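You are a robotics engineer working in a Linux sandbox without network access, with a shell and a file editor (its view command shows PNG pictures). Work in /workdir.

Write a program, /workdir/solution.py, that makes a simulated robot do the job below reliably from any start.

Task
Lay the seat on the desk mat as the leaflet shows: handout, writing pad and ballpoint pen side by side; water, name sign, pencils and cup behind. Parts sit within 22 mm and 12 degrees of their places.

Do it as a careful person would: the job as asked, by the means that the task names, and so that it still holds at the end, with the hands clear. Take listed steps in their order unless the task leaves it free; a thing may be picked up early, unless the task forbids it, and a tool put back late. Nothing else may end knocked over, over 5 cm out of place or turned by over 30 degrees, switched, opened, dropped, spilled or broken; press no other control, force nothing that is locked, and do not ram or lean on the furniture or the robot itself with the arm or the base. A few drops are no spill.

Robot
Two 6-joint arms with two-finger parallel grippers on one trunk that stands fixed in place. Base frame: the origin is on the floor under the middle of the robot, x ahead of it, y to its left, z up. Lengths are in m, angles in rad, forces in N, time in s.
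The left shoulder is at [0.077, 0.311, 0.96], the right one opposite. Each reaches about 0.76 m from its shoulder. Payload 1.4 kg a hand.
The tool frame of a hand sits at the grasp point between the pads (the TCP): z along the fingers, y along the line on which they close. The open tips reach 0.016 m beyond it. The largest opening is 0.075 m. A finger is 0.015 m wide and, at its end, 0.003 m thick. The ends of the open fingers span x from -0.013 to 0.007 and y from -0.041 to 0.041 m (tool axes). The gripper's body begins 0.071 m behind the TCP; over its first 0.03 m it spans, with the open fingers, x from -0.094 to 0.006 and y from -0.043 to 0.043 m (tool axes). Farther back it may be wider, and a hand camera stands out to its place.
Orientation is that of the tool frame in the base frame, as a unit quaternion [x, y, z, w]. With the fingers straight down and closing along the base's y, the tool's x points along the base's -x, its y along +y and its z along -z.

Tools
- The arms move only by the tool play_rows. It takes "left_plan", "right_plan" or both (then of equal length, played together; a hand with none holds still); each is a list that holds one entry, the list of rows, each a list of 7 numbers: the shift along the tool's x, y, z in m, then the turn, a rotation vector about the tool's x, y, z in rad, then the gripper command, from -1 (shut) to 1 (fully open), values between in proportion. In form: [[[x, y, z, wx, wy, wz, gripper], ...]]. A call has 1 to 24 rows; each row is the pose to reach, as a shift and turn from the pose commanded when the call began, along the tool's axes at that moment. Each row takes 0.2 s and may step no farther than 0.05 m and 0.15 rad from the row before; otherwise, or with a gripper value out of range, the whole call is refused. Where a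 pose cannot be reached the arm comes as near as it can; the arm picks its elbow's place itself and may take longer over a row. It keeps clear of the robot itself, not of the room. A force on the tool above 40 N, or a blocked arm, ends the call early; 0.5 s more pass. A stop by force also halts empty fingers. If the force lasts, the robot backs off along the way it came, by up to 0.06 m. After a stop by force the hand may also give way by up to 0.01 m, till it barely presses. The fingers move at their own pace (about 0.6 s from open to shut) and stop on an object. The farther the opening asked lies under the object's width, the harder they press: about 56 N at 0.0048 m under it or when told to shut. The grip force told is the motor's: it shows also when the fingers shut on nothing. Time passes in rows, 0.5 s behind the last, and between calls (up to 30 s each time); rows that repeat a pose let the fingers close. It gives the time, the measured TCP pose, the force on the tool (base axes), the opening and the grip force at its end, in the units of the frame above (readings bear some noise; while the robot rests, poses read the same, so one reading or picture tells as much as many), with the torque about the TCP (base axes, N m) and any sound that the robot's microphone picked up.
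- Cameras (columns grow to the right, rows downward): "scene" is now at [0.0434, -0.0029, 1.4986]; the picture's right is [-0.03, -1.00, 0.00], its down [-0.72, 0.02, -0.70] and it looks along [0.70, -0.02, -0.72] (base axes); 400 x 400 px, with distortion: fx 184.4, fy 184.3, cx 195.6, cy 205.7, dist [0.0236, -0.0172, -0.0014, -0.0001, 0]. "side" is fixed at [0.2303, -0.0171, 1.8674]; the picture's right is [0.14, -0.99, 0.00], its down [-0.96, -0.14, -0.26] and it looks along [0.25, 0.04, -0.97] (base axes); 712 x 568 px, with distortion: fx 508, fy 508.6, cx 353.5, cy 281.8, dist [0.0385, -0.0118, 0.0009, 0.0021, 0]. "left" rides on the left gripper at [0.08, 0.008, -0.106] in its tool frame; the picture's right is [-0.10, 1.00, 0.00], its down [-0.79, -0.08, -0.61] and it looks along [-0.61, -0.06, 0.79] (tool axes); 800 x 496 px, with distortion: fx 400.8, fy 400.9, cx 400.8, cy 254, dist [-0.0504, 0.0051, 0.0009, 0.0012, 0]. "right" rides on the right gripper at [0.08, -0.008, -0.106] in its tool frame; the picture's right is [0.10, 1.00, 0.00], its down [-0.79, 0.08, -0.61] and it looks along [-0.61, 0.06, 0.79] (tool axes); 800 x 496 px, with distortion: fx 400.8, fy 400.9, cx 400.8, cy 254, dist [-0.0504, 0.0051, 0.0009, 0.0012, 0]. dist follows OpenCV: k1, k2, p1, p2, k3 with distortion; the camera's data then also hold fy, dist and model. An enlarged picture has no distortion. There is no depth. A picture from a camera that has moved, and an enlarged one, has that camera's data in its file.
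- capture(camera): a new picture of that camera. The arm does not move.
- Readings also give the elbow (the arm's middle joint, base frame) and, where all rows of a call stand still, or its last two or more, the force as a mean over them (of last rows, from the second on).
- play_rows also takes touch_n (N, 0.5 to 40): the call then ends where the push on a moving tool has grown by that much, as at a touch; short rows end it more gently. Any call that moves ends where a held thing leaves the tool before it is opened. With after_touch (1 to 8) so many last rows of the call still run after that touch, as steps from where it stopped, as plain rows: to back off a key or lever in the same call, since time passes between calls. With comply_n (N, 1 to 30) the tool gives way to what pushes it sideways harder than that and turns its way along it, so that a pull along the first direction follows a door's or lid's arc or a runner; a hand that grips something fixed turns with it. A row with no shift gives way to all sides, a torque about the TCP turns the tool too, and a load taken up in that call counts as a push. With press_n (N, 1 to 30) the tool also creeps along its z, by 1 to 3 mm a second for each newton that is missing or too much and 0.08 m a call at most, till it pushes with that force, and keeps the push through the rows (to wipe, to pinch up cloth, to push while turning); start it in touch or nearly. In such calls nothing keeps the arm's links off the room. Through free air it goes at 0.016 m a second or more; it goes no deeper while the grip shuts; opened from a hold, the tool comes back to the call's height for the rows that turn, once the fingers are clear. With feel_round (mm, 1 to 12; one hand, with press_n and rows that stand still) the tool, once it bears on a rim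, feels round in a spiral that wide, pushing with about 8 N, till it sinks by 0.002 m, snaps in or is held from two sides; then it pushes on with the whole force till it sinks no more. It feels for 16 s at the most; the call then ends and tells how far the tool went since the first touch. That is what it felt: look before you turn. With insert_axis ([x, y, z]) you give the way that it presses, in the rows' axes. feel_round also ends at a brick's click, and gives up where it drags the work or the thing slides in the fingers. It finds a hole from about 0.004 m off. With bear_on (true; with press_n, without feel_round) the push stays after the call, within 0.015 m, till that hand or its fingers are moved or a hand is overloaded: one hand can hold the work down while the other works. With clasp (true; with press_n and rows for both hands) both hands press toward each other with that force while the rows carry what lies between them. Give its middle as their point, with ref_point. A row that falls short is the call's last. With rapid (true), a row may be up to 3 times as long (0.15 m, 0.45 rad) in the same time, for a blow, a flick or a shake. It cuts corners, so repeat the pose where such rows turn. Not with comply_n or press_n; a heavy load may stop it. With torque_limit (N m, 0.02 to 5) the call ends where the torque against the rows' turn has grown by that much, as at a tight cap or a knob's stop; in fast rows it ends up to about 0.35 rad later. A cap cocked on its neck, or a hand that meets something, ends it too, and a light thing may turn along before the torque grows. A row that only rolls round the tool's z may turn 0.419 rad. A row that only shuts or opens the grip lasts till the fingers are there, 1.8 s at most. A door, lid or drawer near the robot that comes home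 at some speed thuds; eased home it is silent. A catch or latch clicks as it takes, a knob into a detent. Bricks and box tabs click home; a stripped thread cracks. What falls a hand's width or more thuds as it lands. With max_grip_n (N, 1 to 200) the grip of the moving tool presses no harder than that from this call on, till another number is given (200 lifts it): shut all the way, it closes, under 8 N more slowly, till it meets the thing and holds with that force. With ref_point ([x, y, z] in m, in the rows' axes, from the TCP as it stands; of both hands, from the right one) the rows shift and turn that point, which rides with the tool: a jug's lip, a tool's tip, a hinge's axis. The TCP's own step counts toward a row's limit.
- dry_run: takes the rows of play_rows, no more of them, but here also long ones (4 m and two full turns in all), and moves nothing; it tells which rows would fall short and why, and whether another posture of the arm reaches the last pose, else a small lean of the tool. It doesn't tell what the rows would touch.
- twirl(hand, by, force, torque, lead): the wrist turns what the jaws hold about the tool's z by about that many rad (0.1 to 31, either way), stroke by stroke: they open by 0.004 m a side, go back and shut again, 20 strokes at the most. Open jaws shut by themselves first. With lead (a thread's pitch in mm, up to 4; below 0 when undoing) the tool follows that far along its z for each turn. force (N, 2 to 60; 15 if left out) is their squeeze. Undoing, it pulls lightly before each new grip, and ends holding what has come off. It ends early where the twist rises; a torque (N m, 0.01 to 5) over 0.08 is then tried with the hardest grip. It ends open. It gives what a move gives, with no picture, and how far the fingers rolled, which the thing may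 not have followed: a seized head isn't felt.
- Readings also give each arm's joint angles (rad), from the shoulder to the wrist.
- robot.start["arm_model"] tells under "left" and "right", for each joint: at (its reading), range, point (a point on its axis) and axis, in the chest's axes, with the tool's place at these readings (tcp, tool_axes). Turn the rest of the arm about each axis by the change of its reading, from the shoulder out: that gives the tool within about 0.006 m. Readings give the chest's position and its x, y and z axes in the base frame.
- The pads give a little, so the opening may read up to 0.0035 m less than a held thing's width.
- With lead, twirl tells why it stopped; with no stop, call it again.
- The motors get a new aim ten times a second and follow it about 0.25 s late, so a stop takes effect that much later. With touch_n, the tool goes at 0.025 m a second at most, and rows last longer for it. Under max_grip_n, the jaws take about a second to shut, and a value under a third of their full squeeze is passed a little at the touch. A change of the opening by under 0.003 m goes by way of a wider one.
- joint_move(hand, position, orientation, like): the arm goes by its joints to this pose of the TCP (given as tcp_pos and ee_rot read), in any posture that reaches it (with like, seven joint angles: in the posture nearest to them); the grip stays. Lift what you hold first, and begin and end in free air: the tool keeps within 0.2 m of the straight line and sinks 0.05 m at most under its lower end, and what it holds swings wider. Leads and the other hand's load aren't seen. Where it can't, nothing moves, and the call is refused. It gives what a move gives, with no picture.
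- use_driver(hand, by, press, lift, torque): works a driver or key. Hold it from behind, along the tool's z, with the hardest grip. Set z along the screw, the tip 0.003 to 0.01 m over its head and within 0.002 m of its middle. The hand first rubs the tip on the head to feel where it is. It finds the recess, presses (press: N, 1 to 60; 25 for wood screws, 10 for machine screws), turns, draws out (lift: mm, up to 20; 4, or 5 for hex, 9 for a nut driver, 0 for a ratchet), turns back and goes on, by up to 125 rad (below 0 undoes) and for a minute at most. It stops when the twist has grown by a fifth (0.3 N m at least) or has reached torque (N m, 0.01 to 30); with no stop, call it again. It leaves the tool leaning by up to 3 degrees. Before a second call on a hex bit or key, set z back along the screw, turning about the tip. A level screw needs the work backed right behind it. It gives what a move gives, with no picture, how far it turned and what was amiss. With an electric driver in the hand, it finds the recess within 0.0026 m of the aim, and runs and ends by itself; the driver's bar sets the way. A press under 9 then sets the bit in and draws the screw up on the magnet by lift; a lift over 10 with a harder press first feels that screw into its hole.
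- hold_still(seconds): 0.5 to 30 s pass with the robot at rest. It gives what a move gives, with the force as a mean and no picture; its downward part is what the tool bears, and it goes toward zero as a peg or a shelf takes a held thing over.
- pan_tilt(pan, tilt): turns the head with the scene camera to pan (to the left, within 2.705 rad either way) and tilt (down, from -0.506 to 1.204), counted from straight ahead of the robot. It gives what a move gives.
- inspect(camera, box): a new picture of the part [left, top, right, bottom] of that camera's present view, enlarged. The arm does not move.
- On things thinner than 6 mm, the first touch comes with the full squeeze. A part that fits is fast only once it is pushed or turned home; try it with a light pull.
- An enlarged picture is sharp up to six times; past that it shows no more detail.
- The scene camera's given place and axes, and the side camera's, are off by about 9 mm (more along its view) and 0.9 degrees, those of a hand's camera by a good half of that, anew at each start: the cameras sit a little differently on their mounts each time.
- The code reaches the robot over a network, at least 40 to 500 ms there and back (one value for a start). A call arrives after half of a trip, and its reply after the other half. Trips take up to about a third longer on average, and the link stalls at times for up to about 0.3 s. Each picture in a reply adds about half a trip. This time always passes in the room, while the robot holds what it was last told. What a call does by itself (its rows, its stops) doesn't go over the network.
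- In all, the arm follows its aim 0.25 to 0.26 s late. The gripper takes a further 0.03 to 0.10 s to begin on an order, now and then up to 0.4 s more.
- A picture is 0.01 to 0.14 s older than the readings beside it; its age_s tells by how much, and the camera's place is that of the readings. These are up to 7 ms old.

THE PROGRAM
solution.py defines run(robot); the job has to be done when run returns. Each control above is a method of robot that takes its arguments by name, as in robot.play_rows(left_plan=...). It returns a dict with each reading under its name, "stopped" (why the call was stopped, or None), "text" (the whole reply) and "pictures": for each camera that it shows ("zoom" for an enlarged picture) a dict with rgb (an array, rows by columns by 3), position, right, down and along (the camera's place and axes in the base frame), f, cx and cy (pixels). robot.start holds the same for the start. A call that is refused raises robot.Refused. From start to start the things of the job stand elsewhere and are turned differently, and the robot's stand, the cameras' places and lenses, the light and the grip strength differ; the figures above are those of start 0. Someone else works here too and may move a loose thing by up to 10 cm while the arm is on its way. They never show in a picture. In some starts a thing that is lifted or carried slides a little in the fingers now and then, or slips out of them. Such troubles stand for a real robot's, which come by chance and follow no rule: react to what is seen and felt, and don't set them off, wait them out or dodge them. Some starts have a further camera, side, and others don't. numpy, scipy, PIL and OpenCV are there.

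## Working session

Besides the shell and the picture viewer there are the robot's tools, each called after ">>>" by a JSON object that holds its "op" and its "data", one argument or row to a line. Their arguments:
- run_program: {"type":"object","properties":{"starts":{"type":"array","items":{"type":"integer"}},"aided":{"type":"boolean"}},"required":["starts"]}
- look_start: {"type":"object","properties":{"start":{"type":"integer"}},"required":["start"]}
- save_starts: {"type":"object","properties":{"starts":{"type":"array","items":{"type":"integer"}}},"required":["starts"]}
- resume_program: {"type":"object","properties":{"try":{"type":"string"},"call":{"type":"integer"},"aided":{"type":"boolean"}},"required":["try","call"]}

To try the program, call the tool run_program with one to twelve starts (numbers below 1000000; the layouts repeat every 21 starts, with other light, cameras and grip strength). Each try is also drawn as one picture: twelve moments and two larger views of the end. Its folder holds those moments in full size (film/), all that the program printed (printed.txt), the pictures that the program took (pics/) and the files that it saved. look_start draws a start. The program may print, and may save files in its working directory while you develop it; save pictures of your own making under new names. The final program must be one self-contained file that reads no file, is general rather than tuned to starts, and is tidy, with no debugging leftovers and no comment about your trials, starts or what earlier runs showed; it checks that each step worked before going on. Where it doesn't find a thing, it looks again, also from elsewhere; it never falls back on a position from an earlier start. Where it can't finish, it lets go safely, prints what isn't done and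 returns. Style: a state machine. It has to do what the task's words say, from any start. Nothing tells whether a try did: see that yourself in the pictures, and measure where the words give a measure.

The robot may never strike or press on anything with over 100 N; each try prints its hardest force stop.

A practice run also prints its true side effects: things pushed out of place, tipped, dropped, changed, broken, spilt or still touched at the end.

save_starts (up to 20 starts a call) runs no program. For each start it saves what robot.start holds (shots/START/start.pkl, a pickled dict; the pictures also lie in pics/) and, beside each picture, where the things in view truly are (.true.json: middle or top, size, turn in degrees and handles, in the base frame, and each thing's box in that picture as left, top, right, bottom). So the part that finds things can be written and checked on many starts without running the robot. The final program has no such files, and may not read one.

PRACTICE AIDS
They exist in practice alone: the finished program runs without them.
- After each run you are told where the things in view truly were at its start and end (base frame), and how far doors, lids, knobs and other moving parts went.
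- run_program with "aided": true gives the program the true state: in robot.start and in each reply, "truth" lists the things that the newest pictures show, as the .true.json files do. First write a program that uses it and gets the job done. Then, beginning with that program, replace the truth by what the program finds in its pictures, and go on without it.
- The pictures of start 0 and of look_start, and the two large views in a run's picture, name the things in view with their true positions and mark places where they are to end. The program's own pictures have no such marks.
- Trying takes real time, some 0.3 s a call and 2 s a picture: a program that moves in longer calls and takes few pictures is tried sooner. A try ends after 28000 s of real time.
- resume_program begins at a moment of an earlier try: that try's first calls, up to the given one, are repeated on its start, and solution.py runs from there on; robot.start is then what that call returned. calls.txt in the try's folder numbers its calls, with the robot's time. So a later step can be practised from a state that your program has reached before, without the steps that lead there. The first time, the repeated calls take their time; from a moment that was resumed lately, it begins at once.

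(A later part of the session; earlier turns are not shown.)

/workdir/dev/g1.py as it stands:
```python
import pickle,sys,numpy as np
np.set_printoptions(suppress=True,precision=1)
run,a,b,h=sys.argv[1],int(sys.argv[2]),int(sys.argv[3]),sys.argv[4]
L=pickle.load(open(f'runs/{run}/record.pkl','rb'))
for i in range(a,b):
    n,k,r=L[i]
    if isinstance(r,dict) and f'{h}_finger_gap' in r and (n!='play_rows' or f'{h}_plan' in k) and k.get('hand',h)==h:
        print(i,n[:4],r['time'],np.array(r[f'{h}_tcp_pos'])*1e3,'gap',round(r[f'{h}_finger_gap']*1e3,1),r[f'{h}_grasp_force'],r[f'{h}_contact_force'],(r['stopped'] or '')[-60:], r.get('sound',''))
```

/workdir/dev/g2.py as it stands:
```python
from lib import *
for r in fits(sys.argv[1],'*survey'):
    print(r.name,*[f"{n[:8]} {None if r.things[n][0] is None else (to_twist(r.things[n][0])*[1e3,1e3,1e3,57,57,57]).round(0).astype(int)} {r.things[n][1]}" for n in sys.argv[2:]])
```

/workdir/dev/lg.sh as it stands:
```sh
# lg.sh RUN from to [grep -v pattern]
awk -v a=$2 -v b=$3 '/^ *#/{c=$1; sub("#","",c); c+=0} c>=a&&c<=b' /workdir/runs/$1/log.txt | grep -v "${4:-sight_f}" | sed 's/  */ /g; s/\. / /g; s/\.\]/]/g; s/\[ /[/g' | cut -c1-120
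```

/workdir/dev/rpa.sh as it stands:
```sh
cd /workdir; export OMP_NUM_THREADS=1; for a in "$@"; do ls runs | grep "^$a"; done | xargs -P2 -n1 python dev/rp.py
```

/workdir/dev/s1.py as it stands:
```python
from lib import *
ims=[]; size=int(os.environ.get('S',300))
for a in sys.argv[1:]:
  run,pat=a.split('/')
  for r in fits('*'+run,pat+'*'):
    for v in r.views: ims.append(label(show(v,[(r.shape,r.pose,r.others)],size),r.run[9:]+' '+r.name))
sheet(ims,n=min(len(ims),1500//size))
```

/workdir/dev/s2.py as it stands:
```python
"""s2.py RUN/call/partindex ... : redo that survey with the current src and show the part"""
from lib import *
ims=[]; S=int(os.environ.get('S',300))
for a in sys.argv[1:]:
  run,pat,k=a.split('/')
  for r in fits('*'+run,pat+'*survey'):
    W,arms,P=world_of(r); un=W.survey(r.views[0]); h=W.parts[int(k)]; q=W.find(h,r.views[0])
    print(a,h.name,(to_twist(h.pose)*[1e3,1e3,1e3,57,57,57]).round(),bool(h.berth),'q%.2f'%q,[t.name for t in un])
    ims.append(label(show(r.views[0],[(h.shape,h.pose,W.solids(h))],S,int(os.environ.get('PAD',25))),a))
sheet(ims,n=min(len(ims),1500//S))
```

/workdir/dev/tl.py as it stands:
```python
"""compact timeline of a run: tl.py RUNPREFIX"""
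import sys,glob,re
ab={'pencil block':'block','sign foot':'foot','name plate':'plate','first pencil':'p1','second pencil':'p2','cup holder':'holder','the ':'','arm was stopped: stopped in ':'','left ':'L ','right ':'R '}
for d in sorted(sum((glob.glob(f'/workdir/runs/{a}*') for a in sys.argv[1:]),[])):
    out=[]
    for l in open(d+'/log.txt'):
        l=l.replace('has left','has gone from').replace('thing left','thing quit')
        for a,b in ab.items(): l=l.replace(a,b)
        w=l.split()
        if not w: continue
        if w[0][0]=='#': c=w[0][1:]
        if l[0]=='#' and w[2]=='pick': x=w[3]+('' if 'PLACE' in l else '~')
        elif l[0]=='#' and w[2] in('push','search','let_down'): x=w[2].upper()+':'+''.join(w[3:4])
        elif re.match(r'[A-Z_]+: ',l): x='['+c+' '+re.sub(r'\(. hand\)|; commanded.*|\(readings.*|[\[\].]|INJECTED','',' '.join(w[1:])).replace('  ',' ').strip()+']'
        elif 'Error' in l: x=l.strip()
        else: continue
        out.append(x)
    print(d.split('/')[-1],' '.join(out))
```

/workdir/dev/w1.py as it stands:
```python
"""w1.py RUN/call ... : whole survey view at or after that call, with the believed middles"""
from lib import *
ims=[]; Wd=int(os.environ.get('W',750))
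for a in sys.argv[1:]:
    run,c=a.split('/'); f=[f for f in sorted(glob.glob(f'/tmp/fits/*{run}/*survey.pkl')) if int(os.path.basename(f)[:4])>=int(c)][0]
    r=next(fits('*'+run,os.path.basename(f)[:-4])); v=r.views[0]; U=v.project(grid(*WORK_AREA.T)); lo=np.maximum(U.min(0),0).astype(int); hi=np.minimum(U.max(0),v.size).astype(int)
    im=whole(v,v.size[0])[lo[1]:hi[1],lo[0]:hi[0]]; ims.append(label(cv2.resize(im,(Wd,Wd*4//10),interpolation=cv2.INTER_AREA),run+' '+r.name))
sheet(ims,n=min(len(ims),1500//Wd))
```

>>> {"op": "run_program", "data": {
  "starts": [121,122,123,124,126,127,128,129,130,131,132,133]
}}

```text
start 121: the program ran to its end; ended at 730 s after 515 calls; force stops 0; side effects: none; picture: runs/018_start121/film.png
truly, at the start (base frame, m): handout booklet middle [0.391, -0.302, 0.832], turned 96.0 degrees; blank writing pad middle [0.391, -0.347, 0.832], turned 98.0 degrees; ballpoint pen middle [0.55, 0.346, 0.77], turned 87.0 degrees; sign foot middle [0.482, 0.123, 0.764], turned 39.0 degrees; name plate middle [0.39, -0.392, 0.798], turned -1.0 degrees; sealed water bottle middle [0.579, -0.115, 0.82], turned -82.0 degrees; pencil block middle [0.399, -0.565, 0.767], turned -36.0 degrees; pencil middle [0.298, -0.451, 0.831], turned -91.0 degrees; pencil middle [0.334, -0.452, 0.831], turned -91.0 degrees; cup holder middle [0.617, 0.159, 0.772], turned -147.0 degrees; guest cup middle [0.354, 0.302, 0.793], turned -146.0 degrees; serving board middle [0.469, 0.309, 0.758], turned -93.0 degrees; paper sorter middle [0.39, -0.382, 0.771], turned -91.0 degrees
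truly, at the end (base frame, m): handout booklet middle [0.417, 0.089, 0.755], turned -90.0 degrees; blank writing pad middle [0.417, -0.085, 0.756], turned -90.0 degrees; ballpoint pen middle [0.416, -0.202, 0.76], turned 89.0 degrees; sign foot middle [0.572, 0.032, 0.764], turned -92.0 degrees; name plate middle [0.569, 0.031, 0.801], turned 88.0 degrees; sealed water bottle middle [0.569, 0.146, 0.82], turned -50.0 degrees; pencil block middle [0.571, -0.095, 0.77], turned 90.0 degrees; pencil middle [0.571, -0.108, 0.832], turned -105.0 degrees; pencil middle [0.57, -0.081, 0.832], turned -29.0 degrees; cup holder middle [0.574, -0.186, 0.771], turned -92.0 degrees; guest cup middle [0.575, -0.171, 0.795], turned 167.0 degrees; paper sorter middle [0.391, -0.382, 0.771], turned -91.0 degrees
truly, parts that move: head chair seat turns from 0 (shut) to 90 (open) degrees: 0 at the start, 0 to 0 on the way, 0 at the end
0 setbacks; The seat is laid.

start 122: the program ran to its end; ended at 826 s after 546 calls; force stops 0; side effects: none; picture: runs/018_start122/film.png
truly, at the start (base frame, m): handout booklet middle [0.448, -0.235, 0.832], turned 96.0 degrees; blank writing pad middle [0.448, -0.28, 0.832], turned 99.0 degrees; ballpoint pen middle [0.578, 0.376, 0.77], turned 93.0 degrees; sign foot middle [0.497, 0.168, 0.764], turned -155.0 degrees; name plate middle [0.448, -0.325, 0.798], turned 0.0 degrees; sealed water bottle middle [0.54, -0.195, 0.819], turned 109.0 degrees; pencil block middle [0.621, -0.356, 0.77], turned -63.0 degrees; pencil middle [0.356, -0.385, 0.831], turned -90.0 degrees; pencil middle [0.392, -0.385, 0.831], turned -90.0 degrees; cup holder middle [0.654, 0.174, 0.771], turned -121.0 degrees; guest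 cup middle [0.363, 0.335, 0.793], turned -46.0 degrees; serving board middle [0.501, 0.331, 0.758], turned -87.0 degrees; paper sorter middle [0.448, -0.315, 0.771], turned -90.0 degrees
truly, at the end (base frame, m): handout booklet middle [0.467, 0.139, 0.755], turned -90.0 degrees; blank writing pad middle [0.468, -0.035, 0.756], turned -90.0 degrees; ballpoint pen middle [0.461, -0.152, 0.76], turned 90.0 degrees; sign foot middle [0.63, 0.082, 0.764], turned 90.0 degrees; name plate middle [0.633, 0.086, 0.801], turned 90.0 degrees; sealed water bottle middle [0.625, 0.198, 0.82], turned 108.0 degrees; pencil block middle [0.622, -0.047, 0.77], turned -90.0 degrees; pencil middle [0.625, -0.058, 0.832], turned -60.0 degrees; pencil middle [0.622, -0.033, 0.832], turned 30.0 degrees; cup holder middle [0.625, -0.138, 0.771], turned -91.0 degrees; guest cup middle [0.624, -0.122, 0.795], turned -90.0 degrees
truly, parts that move: head chair seat turns from 0 (shut) to 90 (open) degrees: 0 at the start, 0 to 0 on the way, 0 at the end
0 setbacks; The seat is laid.

start 123: the program ran to its end; ended at 1045 s after 554 calls; force stops 0; side effects: none; picture: runs/018_start123/film.png
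truly, at the start (base frame, m): handout booklet middle [0.461, -0.259, 0.832], turned 89.0 degrees; blank writing pad middle [0.455, -0.303, 0.832], turned 91.0 degrees; ballpoint pen middle [0.602, 0.387, 0.77], turned 90.0 degrees; sign foot middle [0.611, 0.181, 0.764], turned -159.0 degrees; name plate middle [0.449, -0.348, 0.798], turned -8.0 degrees; sealed water bottle middle [0.594, -0.093, 0.82], turned -121.0 degrees; pencil block middle [0.541, -0.164, 0.77], turned -169.0 degrees; pencil middle [0.35, -0.395, 0.831], turned -98.0 degrees; pencil middle [0.386, -0.4, 0.831], turned -98.0 degrees; cup holder middle [0.492, 0.157, 0.771], turned 78.0 degrees; guest cup middle [0.398, 0.344, 0.793], turned -90.0 degrees; paper sorter middle [0.451, -0.338, 0.771], turned -98.0 degrees; serving board middle [0.523, 0.345, 0.758], turned -90.0 degrees; desk mat middle [0.505, 0.025, 0.751], turned -90.0 degrees
truly, at the end (base frame, m): handout booklet middle [0.467, 0.138, 0.755], turned -90.0 degrees; blank writing pad middle [0.469, -0.035, 0.756], turned -90.0 degrees; ballpoint pen middle [0.463, -0.141, 0.76], turned 94.0 degrees; sign foot middle [0.629, 0.084, 0.764], turned 90.0 degrees; name plate middle [0.626, 0.087, 0.801], turned 90.0 degrees; sealed water bottle middle [0.625, 0.196, 0.82], turned -106.0 degrees; pencil block middle [0.623, -0.047, 0.77], turned 90.0 degrees; pencil middle [0.627, -0.057, 0.832], turned 29.0 degrees; pencil middle [0.624, -0.033, 0.832], turned 15.0 degrees; cup holder middle [0.624, -0.137, 0.771], turned -90.0 degrees; guest cup middle [0.622, -0.124, 0.795], turned -126.0 degrees
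truly, parts that move: head chair seat turns from 0 (shut) to 90 (open) degrees: 0 at the start, 0 to 0 on the way, 0 at the end
0 setbacks; The seat is laid.

start 124: the program ran to its end; ended at 914 s after 596 calls; force stops 0; side effects: none; picture: runs/018_start124/film.png
truly, at the start (base frame, m): handout booklet middle [0.398, -0.285, 0.832], turned 96.0 degrees; blank writing pad middle [0.398, -0.33, 0.832], turned 99.0 degrees; ballpoint pen middle [0.522, 0.351, 0.77], turned 98.0 degrees; sign foot middle [0.371, 0.086, 0.764], turned -19.0 degrees; name plate middle [0.398, -0.375, 0.798], turned 0.0 degrees; sealed water bottle middle [0.47, -0.517, 0.817], turned -163.0 degrees; pencil block middle [0.613, -0.214, 0.77], turned 156.0 degrees; pencil middle [0.306, -0.435, 0.831], turned -90.0 degrees; pencil middle [0.342, -0.435, 0.831], turned -90.0 degrees; cup holder middle [0.514, 0.18, 0.771], turned 97.0 degrees; guest cup middle [0.364, 0.301, 0.793], turned -17.0 degrees; paper sorter middle [0.398, -0.365, 0.771], turned -90.0 degrees; serving board middle [0.449, 0.299, 0.758], turned -82.0 degrees; desk mat middle [0.455, -0.025, 0.751], turned -90.0 degrees
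truly, at the end (base frame, m): handout booklet middle [0.417, 0.088, 0.755], turned -90.0 degrees; blank writing pad middle [0.419, -0.085, 0.756], turned -90.0 degrees; ballpoint pen middle [0.411, -0.202, 0.76], turned 90.0 degrees; sign foot middle [0.576, 0.032, 0.764], turned -89.0 degrees; name plate middle [0.573, 0.032, 0.801], turned 91.0 degrees; sealed water bottle middle [0.568, 0.145, 0.82], turned -118.0 degrees; pencil block middle [0.581, -0.095, 0.77], turned -96.0 degrees; pencil middle [0.58, -0.109, 0.832], turned -108.0 degrees; pencil middle [0.621, -0.101, 0.78], turned 48.0 degrees; cup holder middle [0.576, -0.189, 0.771], turned -87.0 degrees; guest cup middle [0.575, -0.173, 0.795], turned -87.0 degrees; paper sorter middle [0.398, -0.365, 0.771], turned -90.0 degrees
truly, parts that move: head chair seat turns from 0 (shut) to 90 (open) degrees: 0 at the start, 0 to 0 on the way, 0 at the end
0 setbacks; The seat is laid.

start 126: the program ran to its end; ended at 909 s after 555 calls; force stops 0; side effects: none; picture: runs/018_start126/film.png
truly, at the start (base frame, m): handout booklet middle [0.514, -0.186, 0.832], turned 94.0 degrees; blank writing pad middle [0.512, -0.231, 0.832], turned 97.0 degrees; ballpoint pen middle [0.642, 0.435, 0.77], turned 93.0 degrees; sign foot middle [0.564, 0.235, 0.764], turned 90.0 degrees; name plate middle [0.511, -0.276, 0.798], turned -2.0 degrees; sealed water bottle middle [0.511, -0.446, 0.817], turned 98.0 degrees; pencil block middle [0.5, -0.063, 0.77], turned -33.0 degrees; pencil middle [0.416, -0.333, 0.831], turned -92.0 degrees; pencil middle [0.452, -0.334, 0.831], turned -92.0 degrees; cup holder middle [0.477, 0.127, 0.771], turned 113.0 degrees; guest cup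 middle [0.389, 0.383, 0.792], turned -102.0 degrees; paper sorter middle [0.511, -0.266, 0.771], turned -92.0 degrees; serving board middle [0.565, 0.389, 0.758], turned -87.0 degrees
truly, at the end (base frame, m): handout booklet middle [0.518, 0.189, 0.755], turned -90.0 degrees; blank writing pad middle [0.518, 0.017, 0.756], turned -90.0 degrees; ballpoint pen middle [0.513, -0.098, 0.76], turned 90.0 degrees; sign foot middle [0.679, 0.133, 0.764], turned 90.0 degrees; name plate middle [0.676, 0.137, 0.801], turned 90.0 degrees; sealed water bottle middle [0.67, 0.252, 0.82], turned 158.0 degrees; pencil block middle [0.673, 0.007, 0.77], turned -90.0 degrees; pencil middle [0.676, -0.003, 0.832], turned -13.0 degrees; pencil middle [0.673, 0.021, 0.832], turned -45.0 degrees; cup holder middle [0.662, -0.084, 0.771], turned -89.0 degrees; guest cup middle [0.663, -0.071, 0.795], turned 162.0 degrees
truly, parts that move: head chair seat turns from 0 (shut) to 90 (open) degrees: 0 at the start, 0 to 0 on the way, 0 at the end
0 setbacks; The seat is laid.

start 127: the program ran to its end; ended at 913 s after 568 calls; force stops 0; side effects: none; picture: runs/018_start127/film.png
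truly, at the start (base frame, m): handout booklet middle [0.386, -0.246, 0.832], turned 102.0 degrees; blank writing pad middle [0.39, -0.291, 0.832], turned 104.0 degrees; ballpoint pen middle [0.553, 0.38, 0.77], turned 92.0 degrees; sign foot middle [0.51, 0.249, 0.763], turned -177.0 degrees; name plate middle [0.395, -0.336, 0.798], turned 6.0 degrees; sealed water bottle middle [0.564, -0.115, 0.82], turned -5.0 degrees; pencil block middle [0.457, -0.119, 0.77], turned -91.0 degrees; pencil middle [0.309, -0.405, 0.831], turned -84.0 degrees; pencil middle [0.345, -0.401, 0.831], turned -84.0 degrees; cup holder middle [0.502, 0.164, 0.771], turned -86.0 degrees; guest cup middle [0.298, 0.354, 0.792], turned 169.0 degrees; serving board middle [0.475, 0.337, 0.758], turned -88.0 degrees; paper sorter middle [0.394, -0.326, 0.771], turned -84.0 degrees
truly, at the end (base frame, m): handout booklet middle [0.416, 0.138, 0.755], turned -90.0 degrees; blank writing pad middle [0.418, -0.036, 0.756], turned -90.0 degrees; ballpoint pen middle [0.41, -0.15, 0.76], turned 89.0 degrees; sign foot middle [0.571, 0.083, 0.764], turned 90.0 degrees; name plate middle [0.571, 0.084, 0.801], turned 90.0 degrees; sealed water bottle middle [0.564, 0.201, 0.82], turned 26.0 degrees; pencil block middle [0.573, -0.051, 0.77], turned 91.0 degrees; pencil middle [0.573, -0.037, 0.832], turned -90.0 degrees; pencil middle [0.572, -0.065, 0.832], turned 60.0 degrees; cup holder middle [0.574, -0.139, 0.771], turned -95.0 degrees; guest cup middle [0.575, -0.125, 0.795], turned 122.0 degrees; paper sorter middle [0.394, -0.326, 0.771], turned -84.0 degrees
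truly, parts that move: head chair seat turns from 0 (shut) to 90 (open) degrees: 0 at the start, 0 to 0 on the way, 0 at the end
0 setbacks; The seat is laid.

start 128: the program ran to its end; ended at 1136 s after 612 calls; force stops 0; side effects: none; picture: runs/018_start128/film.png
truly, at the start (base frame, m): handout booklet middle [0.501, -0.286, 0.832], turned 90.0 degrees; blank writing pad middle [0.496, -0.331, 0.832], turned 93.0 degrees; ballpoint pen middle [0.636, 0.334, 0.77], turned 96.0 degrees; sign foot middle [0.52, 0.037, 0.764], turned 95.0 degrees; name plate middle [0.492, -0.376, 0.798], turned -6.0 degrees; sealed water bottle middle [0.703, -0.262, 0.818], turned -118.0 degrees; pencil block middle [0.384, -0.164, 0.769], turned 107.0 degrees; pencil middle [0.394, -0.425, 0.831], turned -96.0 degrees; pencil middle [0.429, -0.429, 0.831], turned -96.0 degrees; cup holder middle [0.618, 0.014, 0.771], turned 114.0 degrees; guest cup middle [0.416, 0.293, 0.793], turned 130.0 degrees; paper sorter middle [0.493, -0.366, 0.771], turned -96.0 degrees; serving board middle [0.561, 0.285, 0.758], turned -84.0 degrees
truly, at the end (base frame, m): handout booklet middle [0.505, 0.097, 0.755], turned -90.0 degrees; blank writing pad middle [0.503, -0.081, 0.756], turned -84.0 degrees; ballpoint pen middle [0.516, -0.199, 0.76], turned 90.0 degrees; sign foot middle [0.677, 0.028, 0.764], turned 90.0 degrees; name plate middle [0.674, 0.034, 0.801], turned 90.0 degrees; sealed water bottle middle [0.671, 0.146, 0.82], turned -71.0 degrees; pencil block middle [0.669, -0.098, 0.77], turned 91.0 degrees; pencil middle [0.672, -0.107, 0.832], turned -27.0 degrees; pencil middle [0.668, -0.083, 0.832], turned -119.0 degrees; cup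 holder middle [0.664, -0.191, 0.771], turned -89.0 degrees; guest cup middle [0.664, -0.177, 0.795], turned 89.0 degrees
truly, parts that move: head chair seat turns from 0 (shut) to 90 (open) degrees: 0 at the start, 0 to 0 on the way, 0 at the end
2 setbacks; The seat is laid.

start 129: the program ran to its end; ended at 916 s after 607 calls; force stops 0; side effects: none; picture: runs/018_start129/film.png
truly, at the start (base frame, m): handout booklet middle [0.462, -0.238, 0.832], turned 98.0 degrees; blank writing pad middle [0.463, -0.283, 0.832], turned 100.0 degrees; ballpoint pen middle [0.582, 0.38, 0.77], turned 86.0 degrees; sign foot middle [0.486, 0.034, 0.764], turned -77.0 degrees; name plate middle [0.464, -0.328, 0.798], turned 1.0 degrees; sealed water bottle middle [0.663, -0.143, 0.82], turned -173.0 degrees; pencil block middle [0.346, -0.146, 0.77], turned -157.0 degrees; pencil middle [0.373, -0.39, 0.831], turned -89.0 degrees; pencil middle [0.409, -0.389, 0.831], turned -89.0 degrees; cup holder middle [0.671, 0.054, 0.771], turned -127.0 degrees; guest cup middle [0.389, 0.38, 0.793], turned -166.0 degrees; paper sorter middle [0.464, -0.318, 0.771], turned -89.0 degrees; serving board middle [0.5, 0.345, 0.758], turned -94.0 degrees
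truly, at the end (base frame, m): handout booklet middle [0.46, 0.139, 0.755], turned -91.0 degrees; blank writing pad middle [0.473, -0.03, 0.756], turned -91.0 degrees; ballpoint pen middle [0.468, -0.148, 0.76], turned 90.0 degrees; sign foot middle [0.627, 0.071, 0.764], turned -91.0 degrees; name plate middle [0.63, 0.069, 0.801], turned 89.0 degrees; sealed water bottle middle [0.623, 0.199, 0.82], turned -144.0 degrees; pencil block middle [0.617, -0.052, 0.77], turned -90.0 degrees; pencil middle [0.618, -0.065, 0.832], turned -1.0 degrees; pencil middle [0.618, -0.038, 0.832], turned -119.0 degrees; cup holder middle [0.625, -0.136, 0.771], turned -90.0 degrees; guest cup middle [0.623, -0.124, 0.795], turned -136.0 degrees
truly, parts that move: head chair seat turns from 0 (shut) to 90 (open) degrees: 0 at the start, 0 to 0 on the way, 0 at the end
1 setbacks; The seat is laid.

start 130: the program ran to its end; ended at 676 s after 488 calls; force stops 0; side effects: none; picture: runs/018_start130/film.png
truly, at the start (base frame, m): handout booklet middle [0.34, -0.328, 0.832], turned 87.0 degrees; blank writing pad middle [0.337, -0.375, 0.832], turned 96.0 degrees; ballpoint pen middle [0.491, 0.269, 0.77], turned 91.0 degrees; sign foot middle [0.457, 0.325, 0.761], turned -11.0 degrees; name plate middle [0.335, -0.42, 0.798], turned -3.0 degrees; sealed water bottle middle [0.506, -0.324, 0.818], turned -15.0 degrees; pencil block middle [0.341, -0.579, 0.767], turned 25.0 degrees; pencil middle [0.24, -0.475, 0.831], turned -93.0 degrees; pencil middle [0.276, -0.477, 0.831], turned -93.0 degrees; cup holder middle [0.55, -0.009, 0.771], turned 97.0 degrees; guest cup middle [0.328, 0.233, 0.793], turned 171.0 degrees; paper sorter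 middle [0.336, -0.41, 0.771], turned -93.0 degrees; serving board middle [0.412, 0.227, 0.758], turned -89.0 degrees; chart handout middle [0.635, -0.436, 0.75], its own corners [[0.481, -0.339, 0.75], [0.492, -0.549, 0.75], [0.789, -0.533, 0.75], [0.778, -0.323, 0.75]], 100% lying open; chart handout middle [0.638, -0.443, 0.751], its own corners [[0.492, -0.334, 0.751], [0.487, -0.544, 0.751], [0.784, -0.552, 0.751], [0.789, -0.342, 0.751]], 100% lying open; chart handout middle [0.641, -0.438, 0.752], its own corners [[0.489, -0.338, 0.752], [0.496, -0.548, 0.752], [0.793, -0.538, 0.752], [0.786, -0.328, 0.752]], 100% lying open
truly, at the end (base frame, m): handout booklet middle [0.367, 0.039, 0.755], turned -90.0 degrees; blank writing pad middle [0.366, -0.136, 0.756], turned -90.0 degrees; ballpoint pen middle [0.366, -0.247, 0.76], turned 90.0 degrees; sign foot middle [0.526, -0.017, 0.764], turned -90.0 degrees; name plate middle [0.526, -0.015, 0.801], turned 90.0 degrees; sealed water bottle middle [0.519, 0.098, 0.82], turned 31.0 degrees; pencil block middle [0.524, -0.142, 0.77], turned -87.0 degrees; pencil middle [0.528, -0.153, 0.832], turned -89.0 degrees; pencil middle [0.522, -0.129, 0.832], turned -119.0 degrees; cup holder middle [0.523, -0.238, 0.771], turned -90.0 degrees; guest cup middle [0.522, -0.223, 0.795], turned 125.0 degrees; paper sorter middle [0.335, -0.41, 0.771], turned -93.0 degrees
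truly, parts that move: head chair seat turns from 0 (shut) to 90 (open) degrees: 0 at the start, 0 to 0 on the way, 0 at the end
0 setbacks; The seat is laid.

start 131: the program ran to its end; ended at 985 s after 591 calls; force stops 0; side effects: none; picture: runs/018_start131/film.png
truly, at the start (base frame, m): handout booklet middle [0.434, -0.262, 0.832], turned 99.0 degrees; blank writing pad middle [0.436, -0.307, 0.832], turned 101.0 degrees; ballpoint pen middle [0.59, 0.388, 0.77], turned 91.0 degrees; sign foot middle [0.478, -0.001, 0.764], turned -74.0 degrees; name plate middle [0.437, -0.352, 0.798], turned 2.0 degrees; sealed water bottle middle [0.58, -0.331, 0.818], turned 103.0 degrees; pencil block middle [0.528, -0.158, 0.77], turned 82.0 degrees; pencil middle [0.348, -0.415, 0.831], turned -88.0 degrees; pencil middle [0.384, -0.414, 0.831], turned -88.0 degrees; cup holder middle [0.642, 0.201, 0.771], turned -28.0 degrees; guest cup middle [0.42, 0.332, 0.793], turned -146.0 degrees; desk mat middle [0.505, 0.025, 0.751], turned -90.0 degrees; paper sorter middle [0.437, -0.342, 0.771], turned -88.0 degrees; serving board middle [0.511, 0.347, 0.758], turned -89.0 degrees
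truly, at the end (base frame, m): handout booklet middle [0.466, 0.138, 0.755], turned -90.0 degrees; blank writing pad middle [0.468, -0.037, 0.756], turned -91.0 degrees; ballpoint pen middle [0.467, -0.147, 0.76], turned 90.0 degrees; sign foot middle [0.629, 0.079, 0.764], turned -90.0 degrees; name plate middle [0.627, 0.085, 0.801], turned 90.0 degrees; sealed water bottle middle [0.623, 0.198, 0.82], turned 104.0 degrees; pencil block middle [0.613, -0.048, 0.77], turned 90.0 degrees; pencil middle [0.613, -0.034, 0.832], turned 16.0 degrees; pencil middle [0.613, -0.061, 0.832], turned -75.0 degrees; cup holder middle [0.624, -0.134, 0.771], turned -90.0 degrees; guest cup middle [0.625, -0.12, 0.795], turned -173.0 degrees; paper sorter middle [0.437, -0.342, 0.771], turned -88.0 degrees
truly, parts that move: head chair seat turns from 0 (shut) to 90 (open) degrees: 0 at the start, 0 to 0 on the way, 0 at the end
0 setbacks; The seat is laid.

start 132: the program ran to its end; ended at 1204 s after 925 calls; force stops 0; side effects: none; picture: runs/018_start132/film.png
truly, at the start (base frame, m): handout booklet middle [0.441, -0.262, 0.832], turned 103.0 degrees; blank writing pad middle [0.446, -0.307, 0.832], turned 105.0 degrees; ballpoint pen middle [0.566, 0.367, 0.77], turned 90.0 degrees; sign foot middle [0.424, 0.035, 0.764], turned 99.0 degrees; name plate middle [0.451, -0.352, 0.798], turned 6.0 degrees; sealed water bottle middle [0.416, -0.164, 0.82], turned 92.0 degrees; pencil block middle [0.598, -0.089, 0.77], turned -37.0 degrees; pencil middle [0.366, -0.422, 0.831], turned -84.0 degrees; pencil middle [0.402, -0.418, 0.831], turned -84.0 degrees; cup holder middle [0.532, 0.046, 0.771], turned 30.0 degrees; guest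 cup middle [0.384, 0.328, 0.793], turned -105.0 degrees; desk mat middle [0.505, 0.025, 0.751], turned -90.0 degrees; serving board middle [0.486, 0.326, 0.758], turned -90.0 degrees; paper sorter middle [0.45, -0.342, 0.771], turned -84.0 degrees
truly, at the end (base frame, m): handout booklet middle [0.457, 0.139, 0.755], turned -92.0 degrees; blank writing pad middle [0.47, -0.036, 0.756], turned -91.0 degrees; ballpoint pen middle [0.462, -0.15, 0.76], turned 90.0 degrees; sign foot middle [0.636, 0.067, 0.764], turned -90.0 degrees; name plate middle [0.635, 0.066, 0.801], turned 90.0 degrees; sealed water bottle middle [0.487, -0.579, 0.817], turned 47.0 degrees; pencil block middle [0.623, -0.047, 0.77], turned -91.0 degrees; pencil middle [0.618, -0.061, 0.832], turned -96.0 degrees; pencil middle [0.623, -0.033, 0.832], turned -46.0 degrees; cup holder middle [0.624, -0.136, 0.771], turned -91.0 degrees; guest cup middle [0.624, -0.124, 0.795], turned -160.0 degrees
truly, parts that move: head chair seat turns from 0 (shut) to 90 (open) degrees: 0 at the start, 0 to 0 on the way, 0 at the end
8 setbacks; Not done: bottle.

start 133: the program ran to its end; ended at 726 s after 543 calls; force stops 0; side effects: none; picture: runs/018_start133/film.png
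truly, at the start (base frame, m): handout booklet middle [0.387, -0.186, 0.832], turned 99.0 degrees; blank writing pad middle [0.386, -0.231, 0.832], turned 98.0 degrees; ballpoint pen middle [0.534, 0.421, 0.77], turned 90.0 degrees; sign foot middle [0.57, 0.327, 0.766], turned 81.0 degrees; name plate middle [0.385, -0.276, 0.798], turned -1.0 degrees; sealed water bottle middle [0.548, -0.461, 0.776], turned -151.0 degrees; pencil block middle [0.652, -0.146, 0.767], turned 158.0 degrees; pencil middle [0.292, -0.335, 0.831], turned -91.0 degrees; pencil middle [0.328, -0.335, 0.831], turned -91.0 degrees; cup holder middle [0.487, 0.15, 0.771], turned 126.0 degrees; guest cup middle [0.313, 0.398, 0.793], turned -86.0 degrees; paper sorter middle [0.385, -0.266, 0.771], turned -91.0 degrees; serving board middle [0.455, 0.38, 0.758], turned -90.0 degrees
truly, at the end (base frame, m): handout booklet middle [0.418, 0.188, 0.755], turned -90.0 degrees; blank writing pad middle [0.417, 0.015, 0.756], turned -90.0 degrees; ballpoint pen middle [0.413, -0.099, 0.76], turned 90.0 degrees; sign foot middle [0.574, 0.129, 0.764], turned -90.0 degrees; name plate middle [0.573, 0.129, 0.801], turned 89.0 degrees; sealed water bottle middle [0.573, 0.25, 0.82], turned 131.0 degrees; pencil block middle [0.576, 0.003, 0.77], turned -90.0 degrees; pencil middle [0.576, 0.018, 0.832], turned -13.0 degrees; pencil middle [0.577, -0.014, 0.832], turned -32.0 degrees; cup holder middle [0.573, -0.094, 0.771], turned -88.0 degrees; guest cup middle [0.573, -0.082, 0.795], turned -154.0 degrees; serving board middle [0.455, 0.38, 0.758], turned -90.0 degrees; paper sorter middle [0.387, -0.265, 0.771], turned -90.0 degrees
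truly, parts that move: head chair seat turns from 0 (shut) to 90 (open) degrees: 0 at the start, 0 to 0 on the way, 0 at the end
0 setbacks; The seat is laid.
```

```bash
cd /workdir; python dev/tl.py 018_start124 018_start128 018_start129 018_start132 | cut -c1-900; grep -n -A26 "pick second pencil" runs/018_start124/log.txt | cut -c1-110; (sh dev/rpa.sh 018_start124 018_start132 > /tmp/r.txt 2>&1); cat /tmp/r.txt
```

```text
018_start124 foot~ holder~ handout pad cup~ pen foot plate bottle block p1 p2 holder cup
018_start128 foot~ holder~ handout pad pen~ pen foot PUSH:foot foot plate PUSH:foot bottle block [407 R row 14 : held thing quit tool] block [432 R row 8 : held thing quit tool] block p1 p2 holder cup
018_start129 foot~ handout pad pen~ pen foot PUSH:foot holder~ plate~ plate PUSH:foot bottle holder~ block p1 p2 holder [518 holder is no longer where it was] holder cup
018_start132 foot~ block~ holder~ handout bottle~ pad cup~ pen foot PUSH:foot plate~ plate PUSH:foot PUSH:foot PUSH:foot bottle [496 bottle is no longer where it was] bottle [517 fingers missed bottle] bottle [544 bottle is no longer where it was] bottle [565 fingers missed bottle] bottle [592 bottle is no longer where it was] bottle [613 fingers missed bottle] bottle [640 bottle is no longer where it was] bottle [661 fingers missed bottle] block p1 p2 holder~ holder cup
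94:#443 t673 pick second pencil right h-75t55>h-31t55 PLACE [-113. -411.    8.]>[123. -57.   9.]
95-  #446 sight PENCIL 99/92/70 -4 5 0 0 0 0
96-#451 t694 carry gap 6.4
97-#452 t698 insert 
98-  #461 sight BLOCK 0/0/0 0 0 0 0 0 0
99-  #461 sight BLOCK 98/85/63 0 0 0 0 0 0
100-  #461 sight BLOCK 74/81/86 1 1 0 0 0 0
101-  #461 sight BLOCK 73/79/86 1 1 0 0 0 0
102-  #461 fit_held PENCIL 100/91/61 -2 2 2 0 -1 0
103-   lag enter 0.2 -0.2 0.1
104-   lag enter 0.2 -0.7 4.2
105-   lag enter -0.1 0.0 1.1
106-   lag enter -0.1 -0.5 4.4
107-   lag enter -0.6 -1.0 -1.6
108-   lag enter 0.8 -1.6 5.3
109-   lag insert 0.1 -1.1 -0.6
110-  #478 sight BLOCK 0/0/0 0 0 0 0 0 0
111-  #478 sight BLOCK 86/82/56 0 -1 0 0 0 0
112-  #478 sight BLOCK 80/80/82 1 2 0 0 0 0
113-  #478 sight BLOCK 80/78/82 1 2 0 0 0 0
114-  #478 fit_held PENCIL 95/89/62 1 0 1 0 0 0
115-   lag enter -0.3 -0.4 1.4
116-   lag enter 0.0 -0.3 3.5
117-   lag enter 0.6 0.3 1.0
118-   lag enter 0.6 -0.1 3.6
119-   lag enter -0.1 0.4 -2.1
120-   lag enter -0.5 -1.0 3.9
018_start124 597 of 597 same
018_start132 926 of 926 same
```

```bash
cd /workdir && python dev/g2.py 018_start124 "pencil block" "second pencil" | tail -6; python dev/g2.py 018_start132 bottle | awk '{if($0!=p)print; p=$0}' | sed -n '5,9p;15,18p'; S=250 python dev/s1.py '124/0461*sight' '124/0478*fit_held' ; cp pics/a.png /tmp/a1.png; f=$(ls /tmp/fits/018_start124 | grep survey | tail -3 | head -1 | cut -c1-4); S=250 python dev/s2.py 124/$f/8 124/$f/6 124/0443/6; cp pics/a.png /tmp/a2.png; python dev/w1.py 132/490 124/590; cat > dev/cat.py <<'E'
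import cv2,sys,numpy as np
I=[cv2.imread(f) for f in sys.argv[1:]]; w=max(i.shape[1] for i in I)
cv2.imwrite('/workdir/pics/a.png',np.vstack([np.pad(i,((0,0),(0,w-i.shape[1]),(0,0))) for i in I]))
E
python dev/cat.py /tmp/a1.png /tmp/a2.png pics/a.png
```

```text
0369_036_survey pencil b [ 158 -189    3    0    0  156] None second p [-113 -411    8    0    0    0] 3
0397_039_survey pencil b [120 -70   3   0   0 -90] None second p [-113 -411    8    0    0    0] 3
0443_046_survey pencil b [122 -71   3   0   0 -90] None second p [-113 -411    8    0    0    0] 3
0521_063_survey pencil b [122 -71   3   0   0 -90] None second p [123 -57   9   0   0  44] 0
0549_066_survey pencil b [127 -70   3   0   0 -96] None second p [123 -56   9   9  -5  44] 0
0597_078_survey pencil b [126 -70   3   0   0 -95] None second p [123 -56   9   5 -10  43] 0
0182_013_survey bottle [ -89 -189    3    0    0    0] None
0211_016_survey bottle [ -89 -189    3    0    0    0] None
0239_019_survey bottle [ -20 -600    0    0    0  -45] None
0268_022_survey bottle [ -21 -597    0    0    0  -45] None
0297_025_survey bottle [ -21 -597    0    0    0  -45] None
0462_047_survey bottle [ -21 -597    0    0    0  -45] None
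0481_049_survey bottle [ -21 -597    0    0    0  -45] None
0493_050_survey bottle [ -21 -597    0    0    0  -45] None
0514_052_survey bottle [ -21 -597    0    0    0  -45] None
124/0521/8 second pencil [123. -56.   9.   5. -10.  43.] True q0.85 []
124/0521/6 pencil block [127. -70.   3.  -0.  -0. -95.] False q0.90 []
124/0443/6 pencil block [122. -71.   3.   0.  -0. -90.] False q0.84 []
```

View /workdir/pics/a.png

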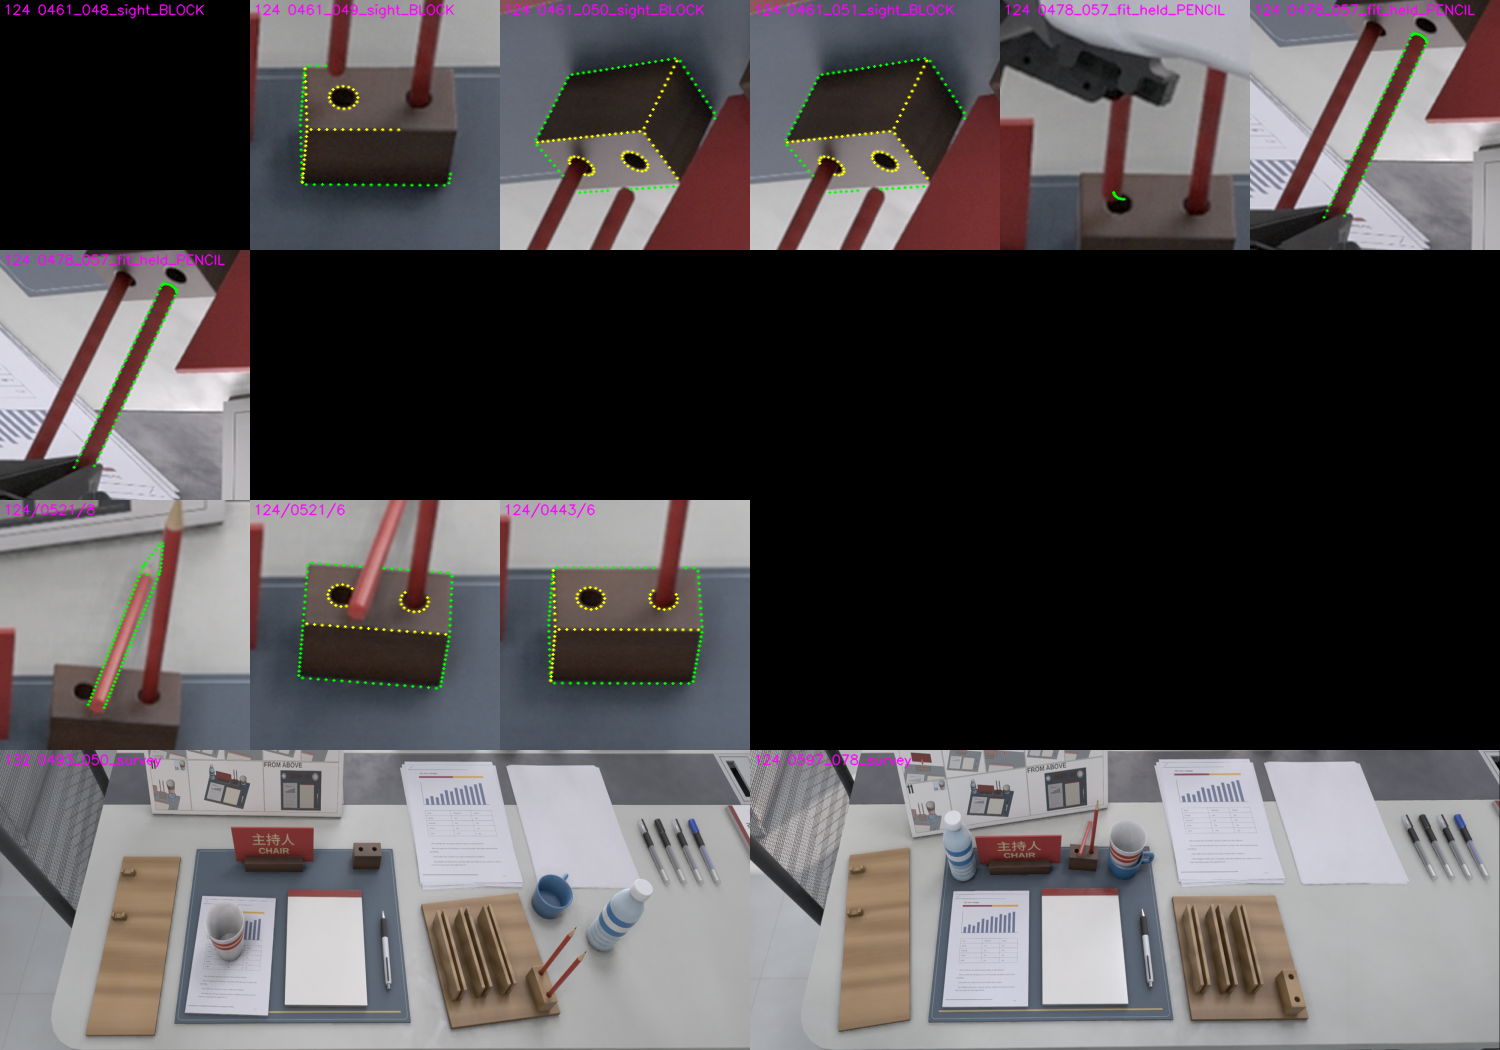

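```bash
cd /workdir && sh dev/lg.sh 018_start132 490 520 | cut -c1-130; grep agree runs/018_start132/log.txt; python dev/g1.py 018_start132 515 523 right | cut -c1-150;  S=300 python dev/s1.py '132/0496*sight' '132/0517*sight' '113/0409*sight'; cp pics/a.png /tmp/a1.png; S=300 python dev/s2.py 132/0493/5 132/0493/3; python dev/cat.py /tmp/a1.png pics/a.png
```

```text
#493 t651 pick bottle right h15t90>h45t90 PLACE [-21 -597 -0]>[120 177 3]
 #496 sight BOTTLE 49/84/39 5 6 1 0 0 0
PICK: the bottle is no longer where it was
#496 t664 recover 
#514 t674 choose off [-141 -773 -3] False
#514 t674 pick bottle right h15t90>h45t90 PLACE [-21 -597 -0]>[120 177 3]
 #517 sight BOTTLE 52/90/40 6 7 0 0 0 0
PICK: the fingers missed the bottle
   agree 9 of 9 [ -6.6  12.7  11.  -46.    2.1  11. ]
   agree 9 of 9 [ 17.5  -3.1  14.6 -21.2  36.2  15.4]
515 hold 683.4 [ 432.8 -587.9  893. ] gap 56.5 0.1 [-0.8, 0.6, 0.8]  
517 play 685.6 [ 458.9 -580.4  876.4] gap 56.5 0.0 [-0.7, -1.1, 1.7]  
518 play 687.3 [ 473.8 -576.5  868.8] gap 56.5 0.1 [-0.3, 2.2, -0.3]  
519 play 689.3 [ 474.  -576.4  867.9] gap 34.4 28.5 [0.2, -0.1, 0.0]  
520 play 690.4 [ 474.  -576.4  867.9] gap 34.4 27.9 [-1.0, -0.2, -0.2]  
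521 play 692.0 [ 474.4 -576.7  868.3] gap 56.4 0.0 [0.7, 0.6, -0.7]  
522 play 693.7 [ 432.9 -587.3  892.9] gap 56.4 0.0 [1.1, -1.0, -2.7]  
132/0493/5 bottle [ -21. -597.   -0.   -0.   -0.  -45.] False q0.80 []
132/0493/3 sign foot [131.  42.   3.   0.  -0. -89.] False q0.92 []
```

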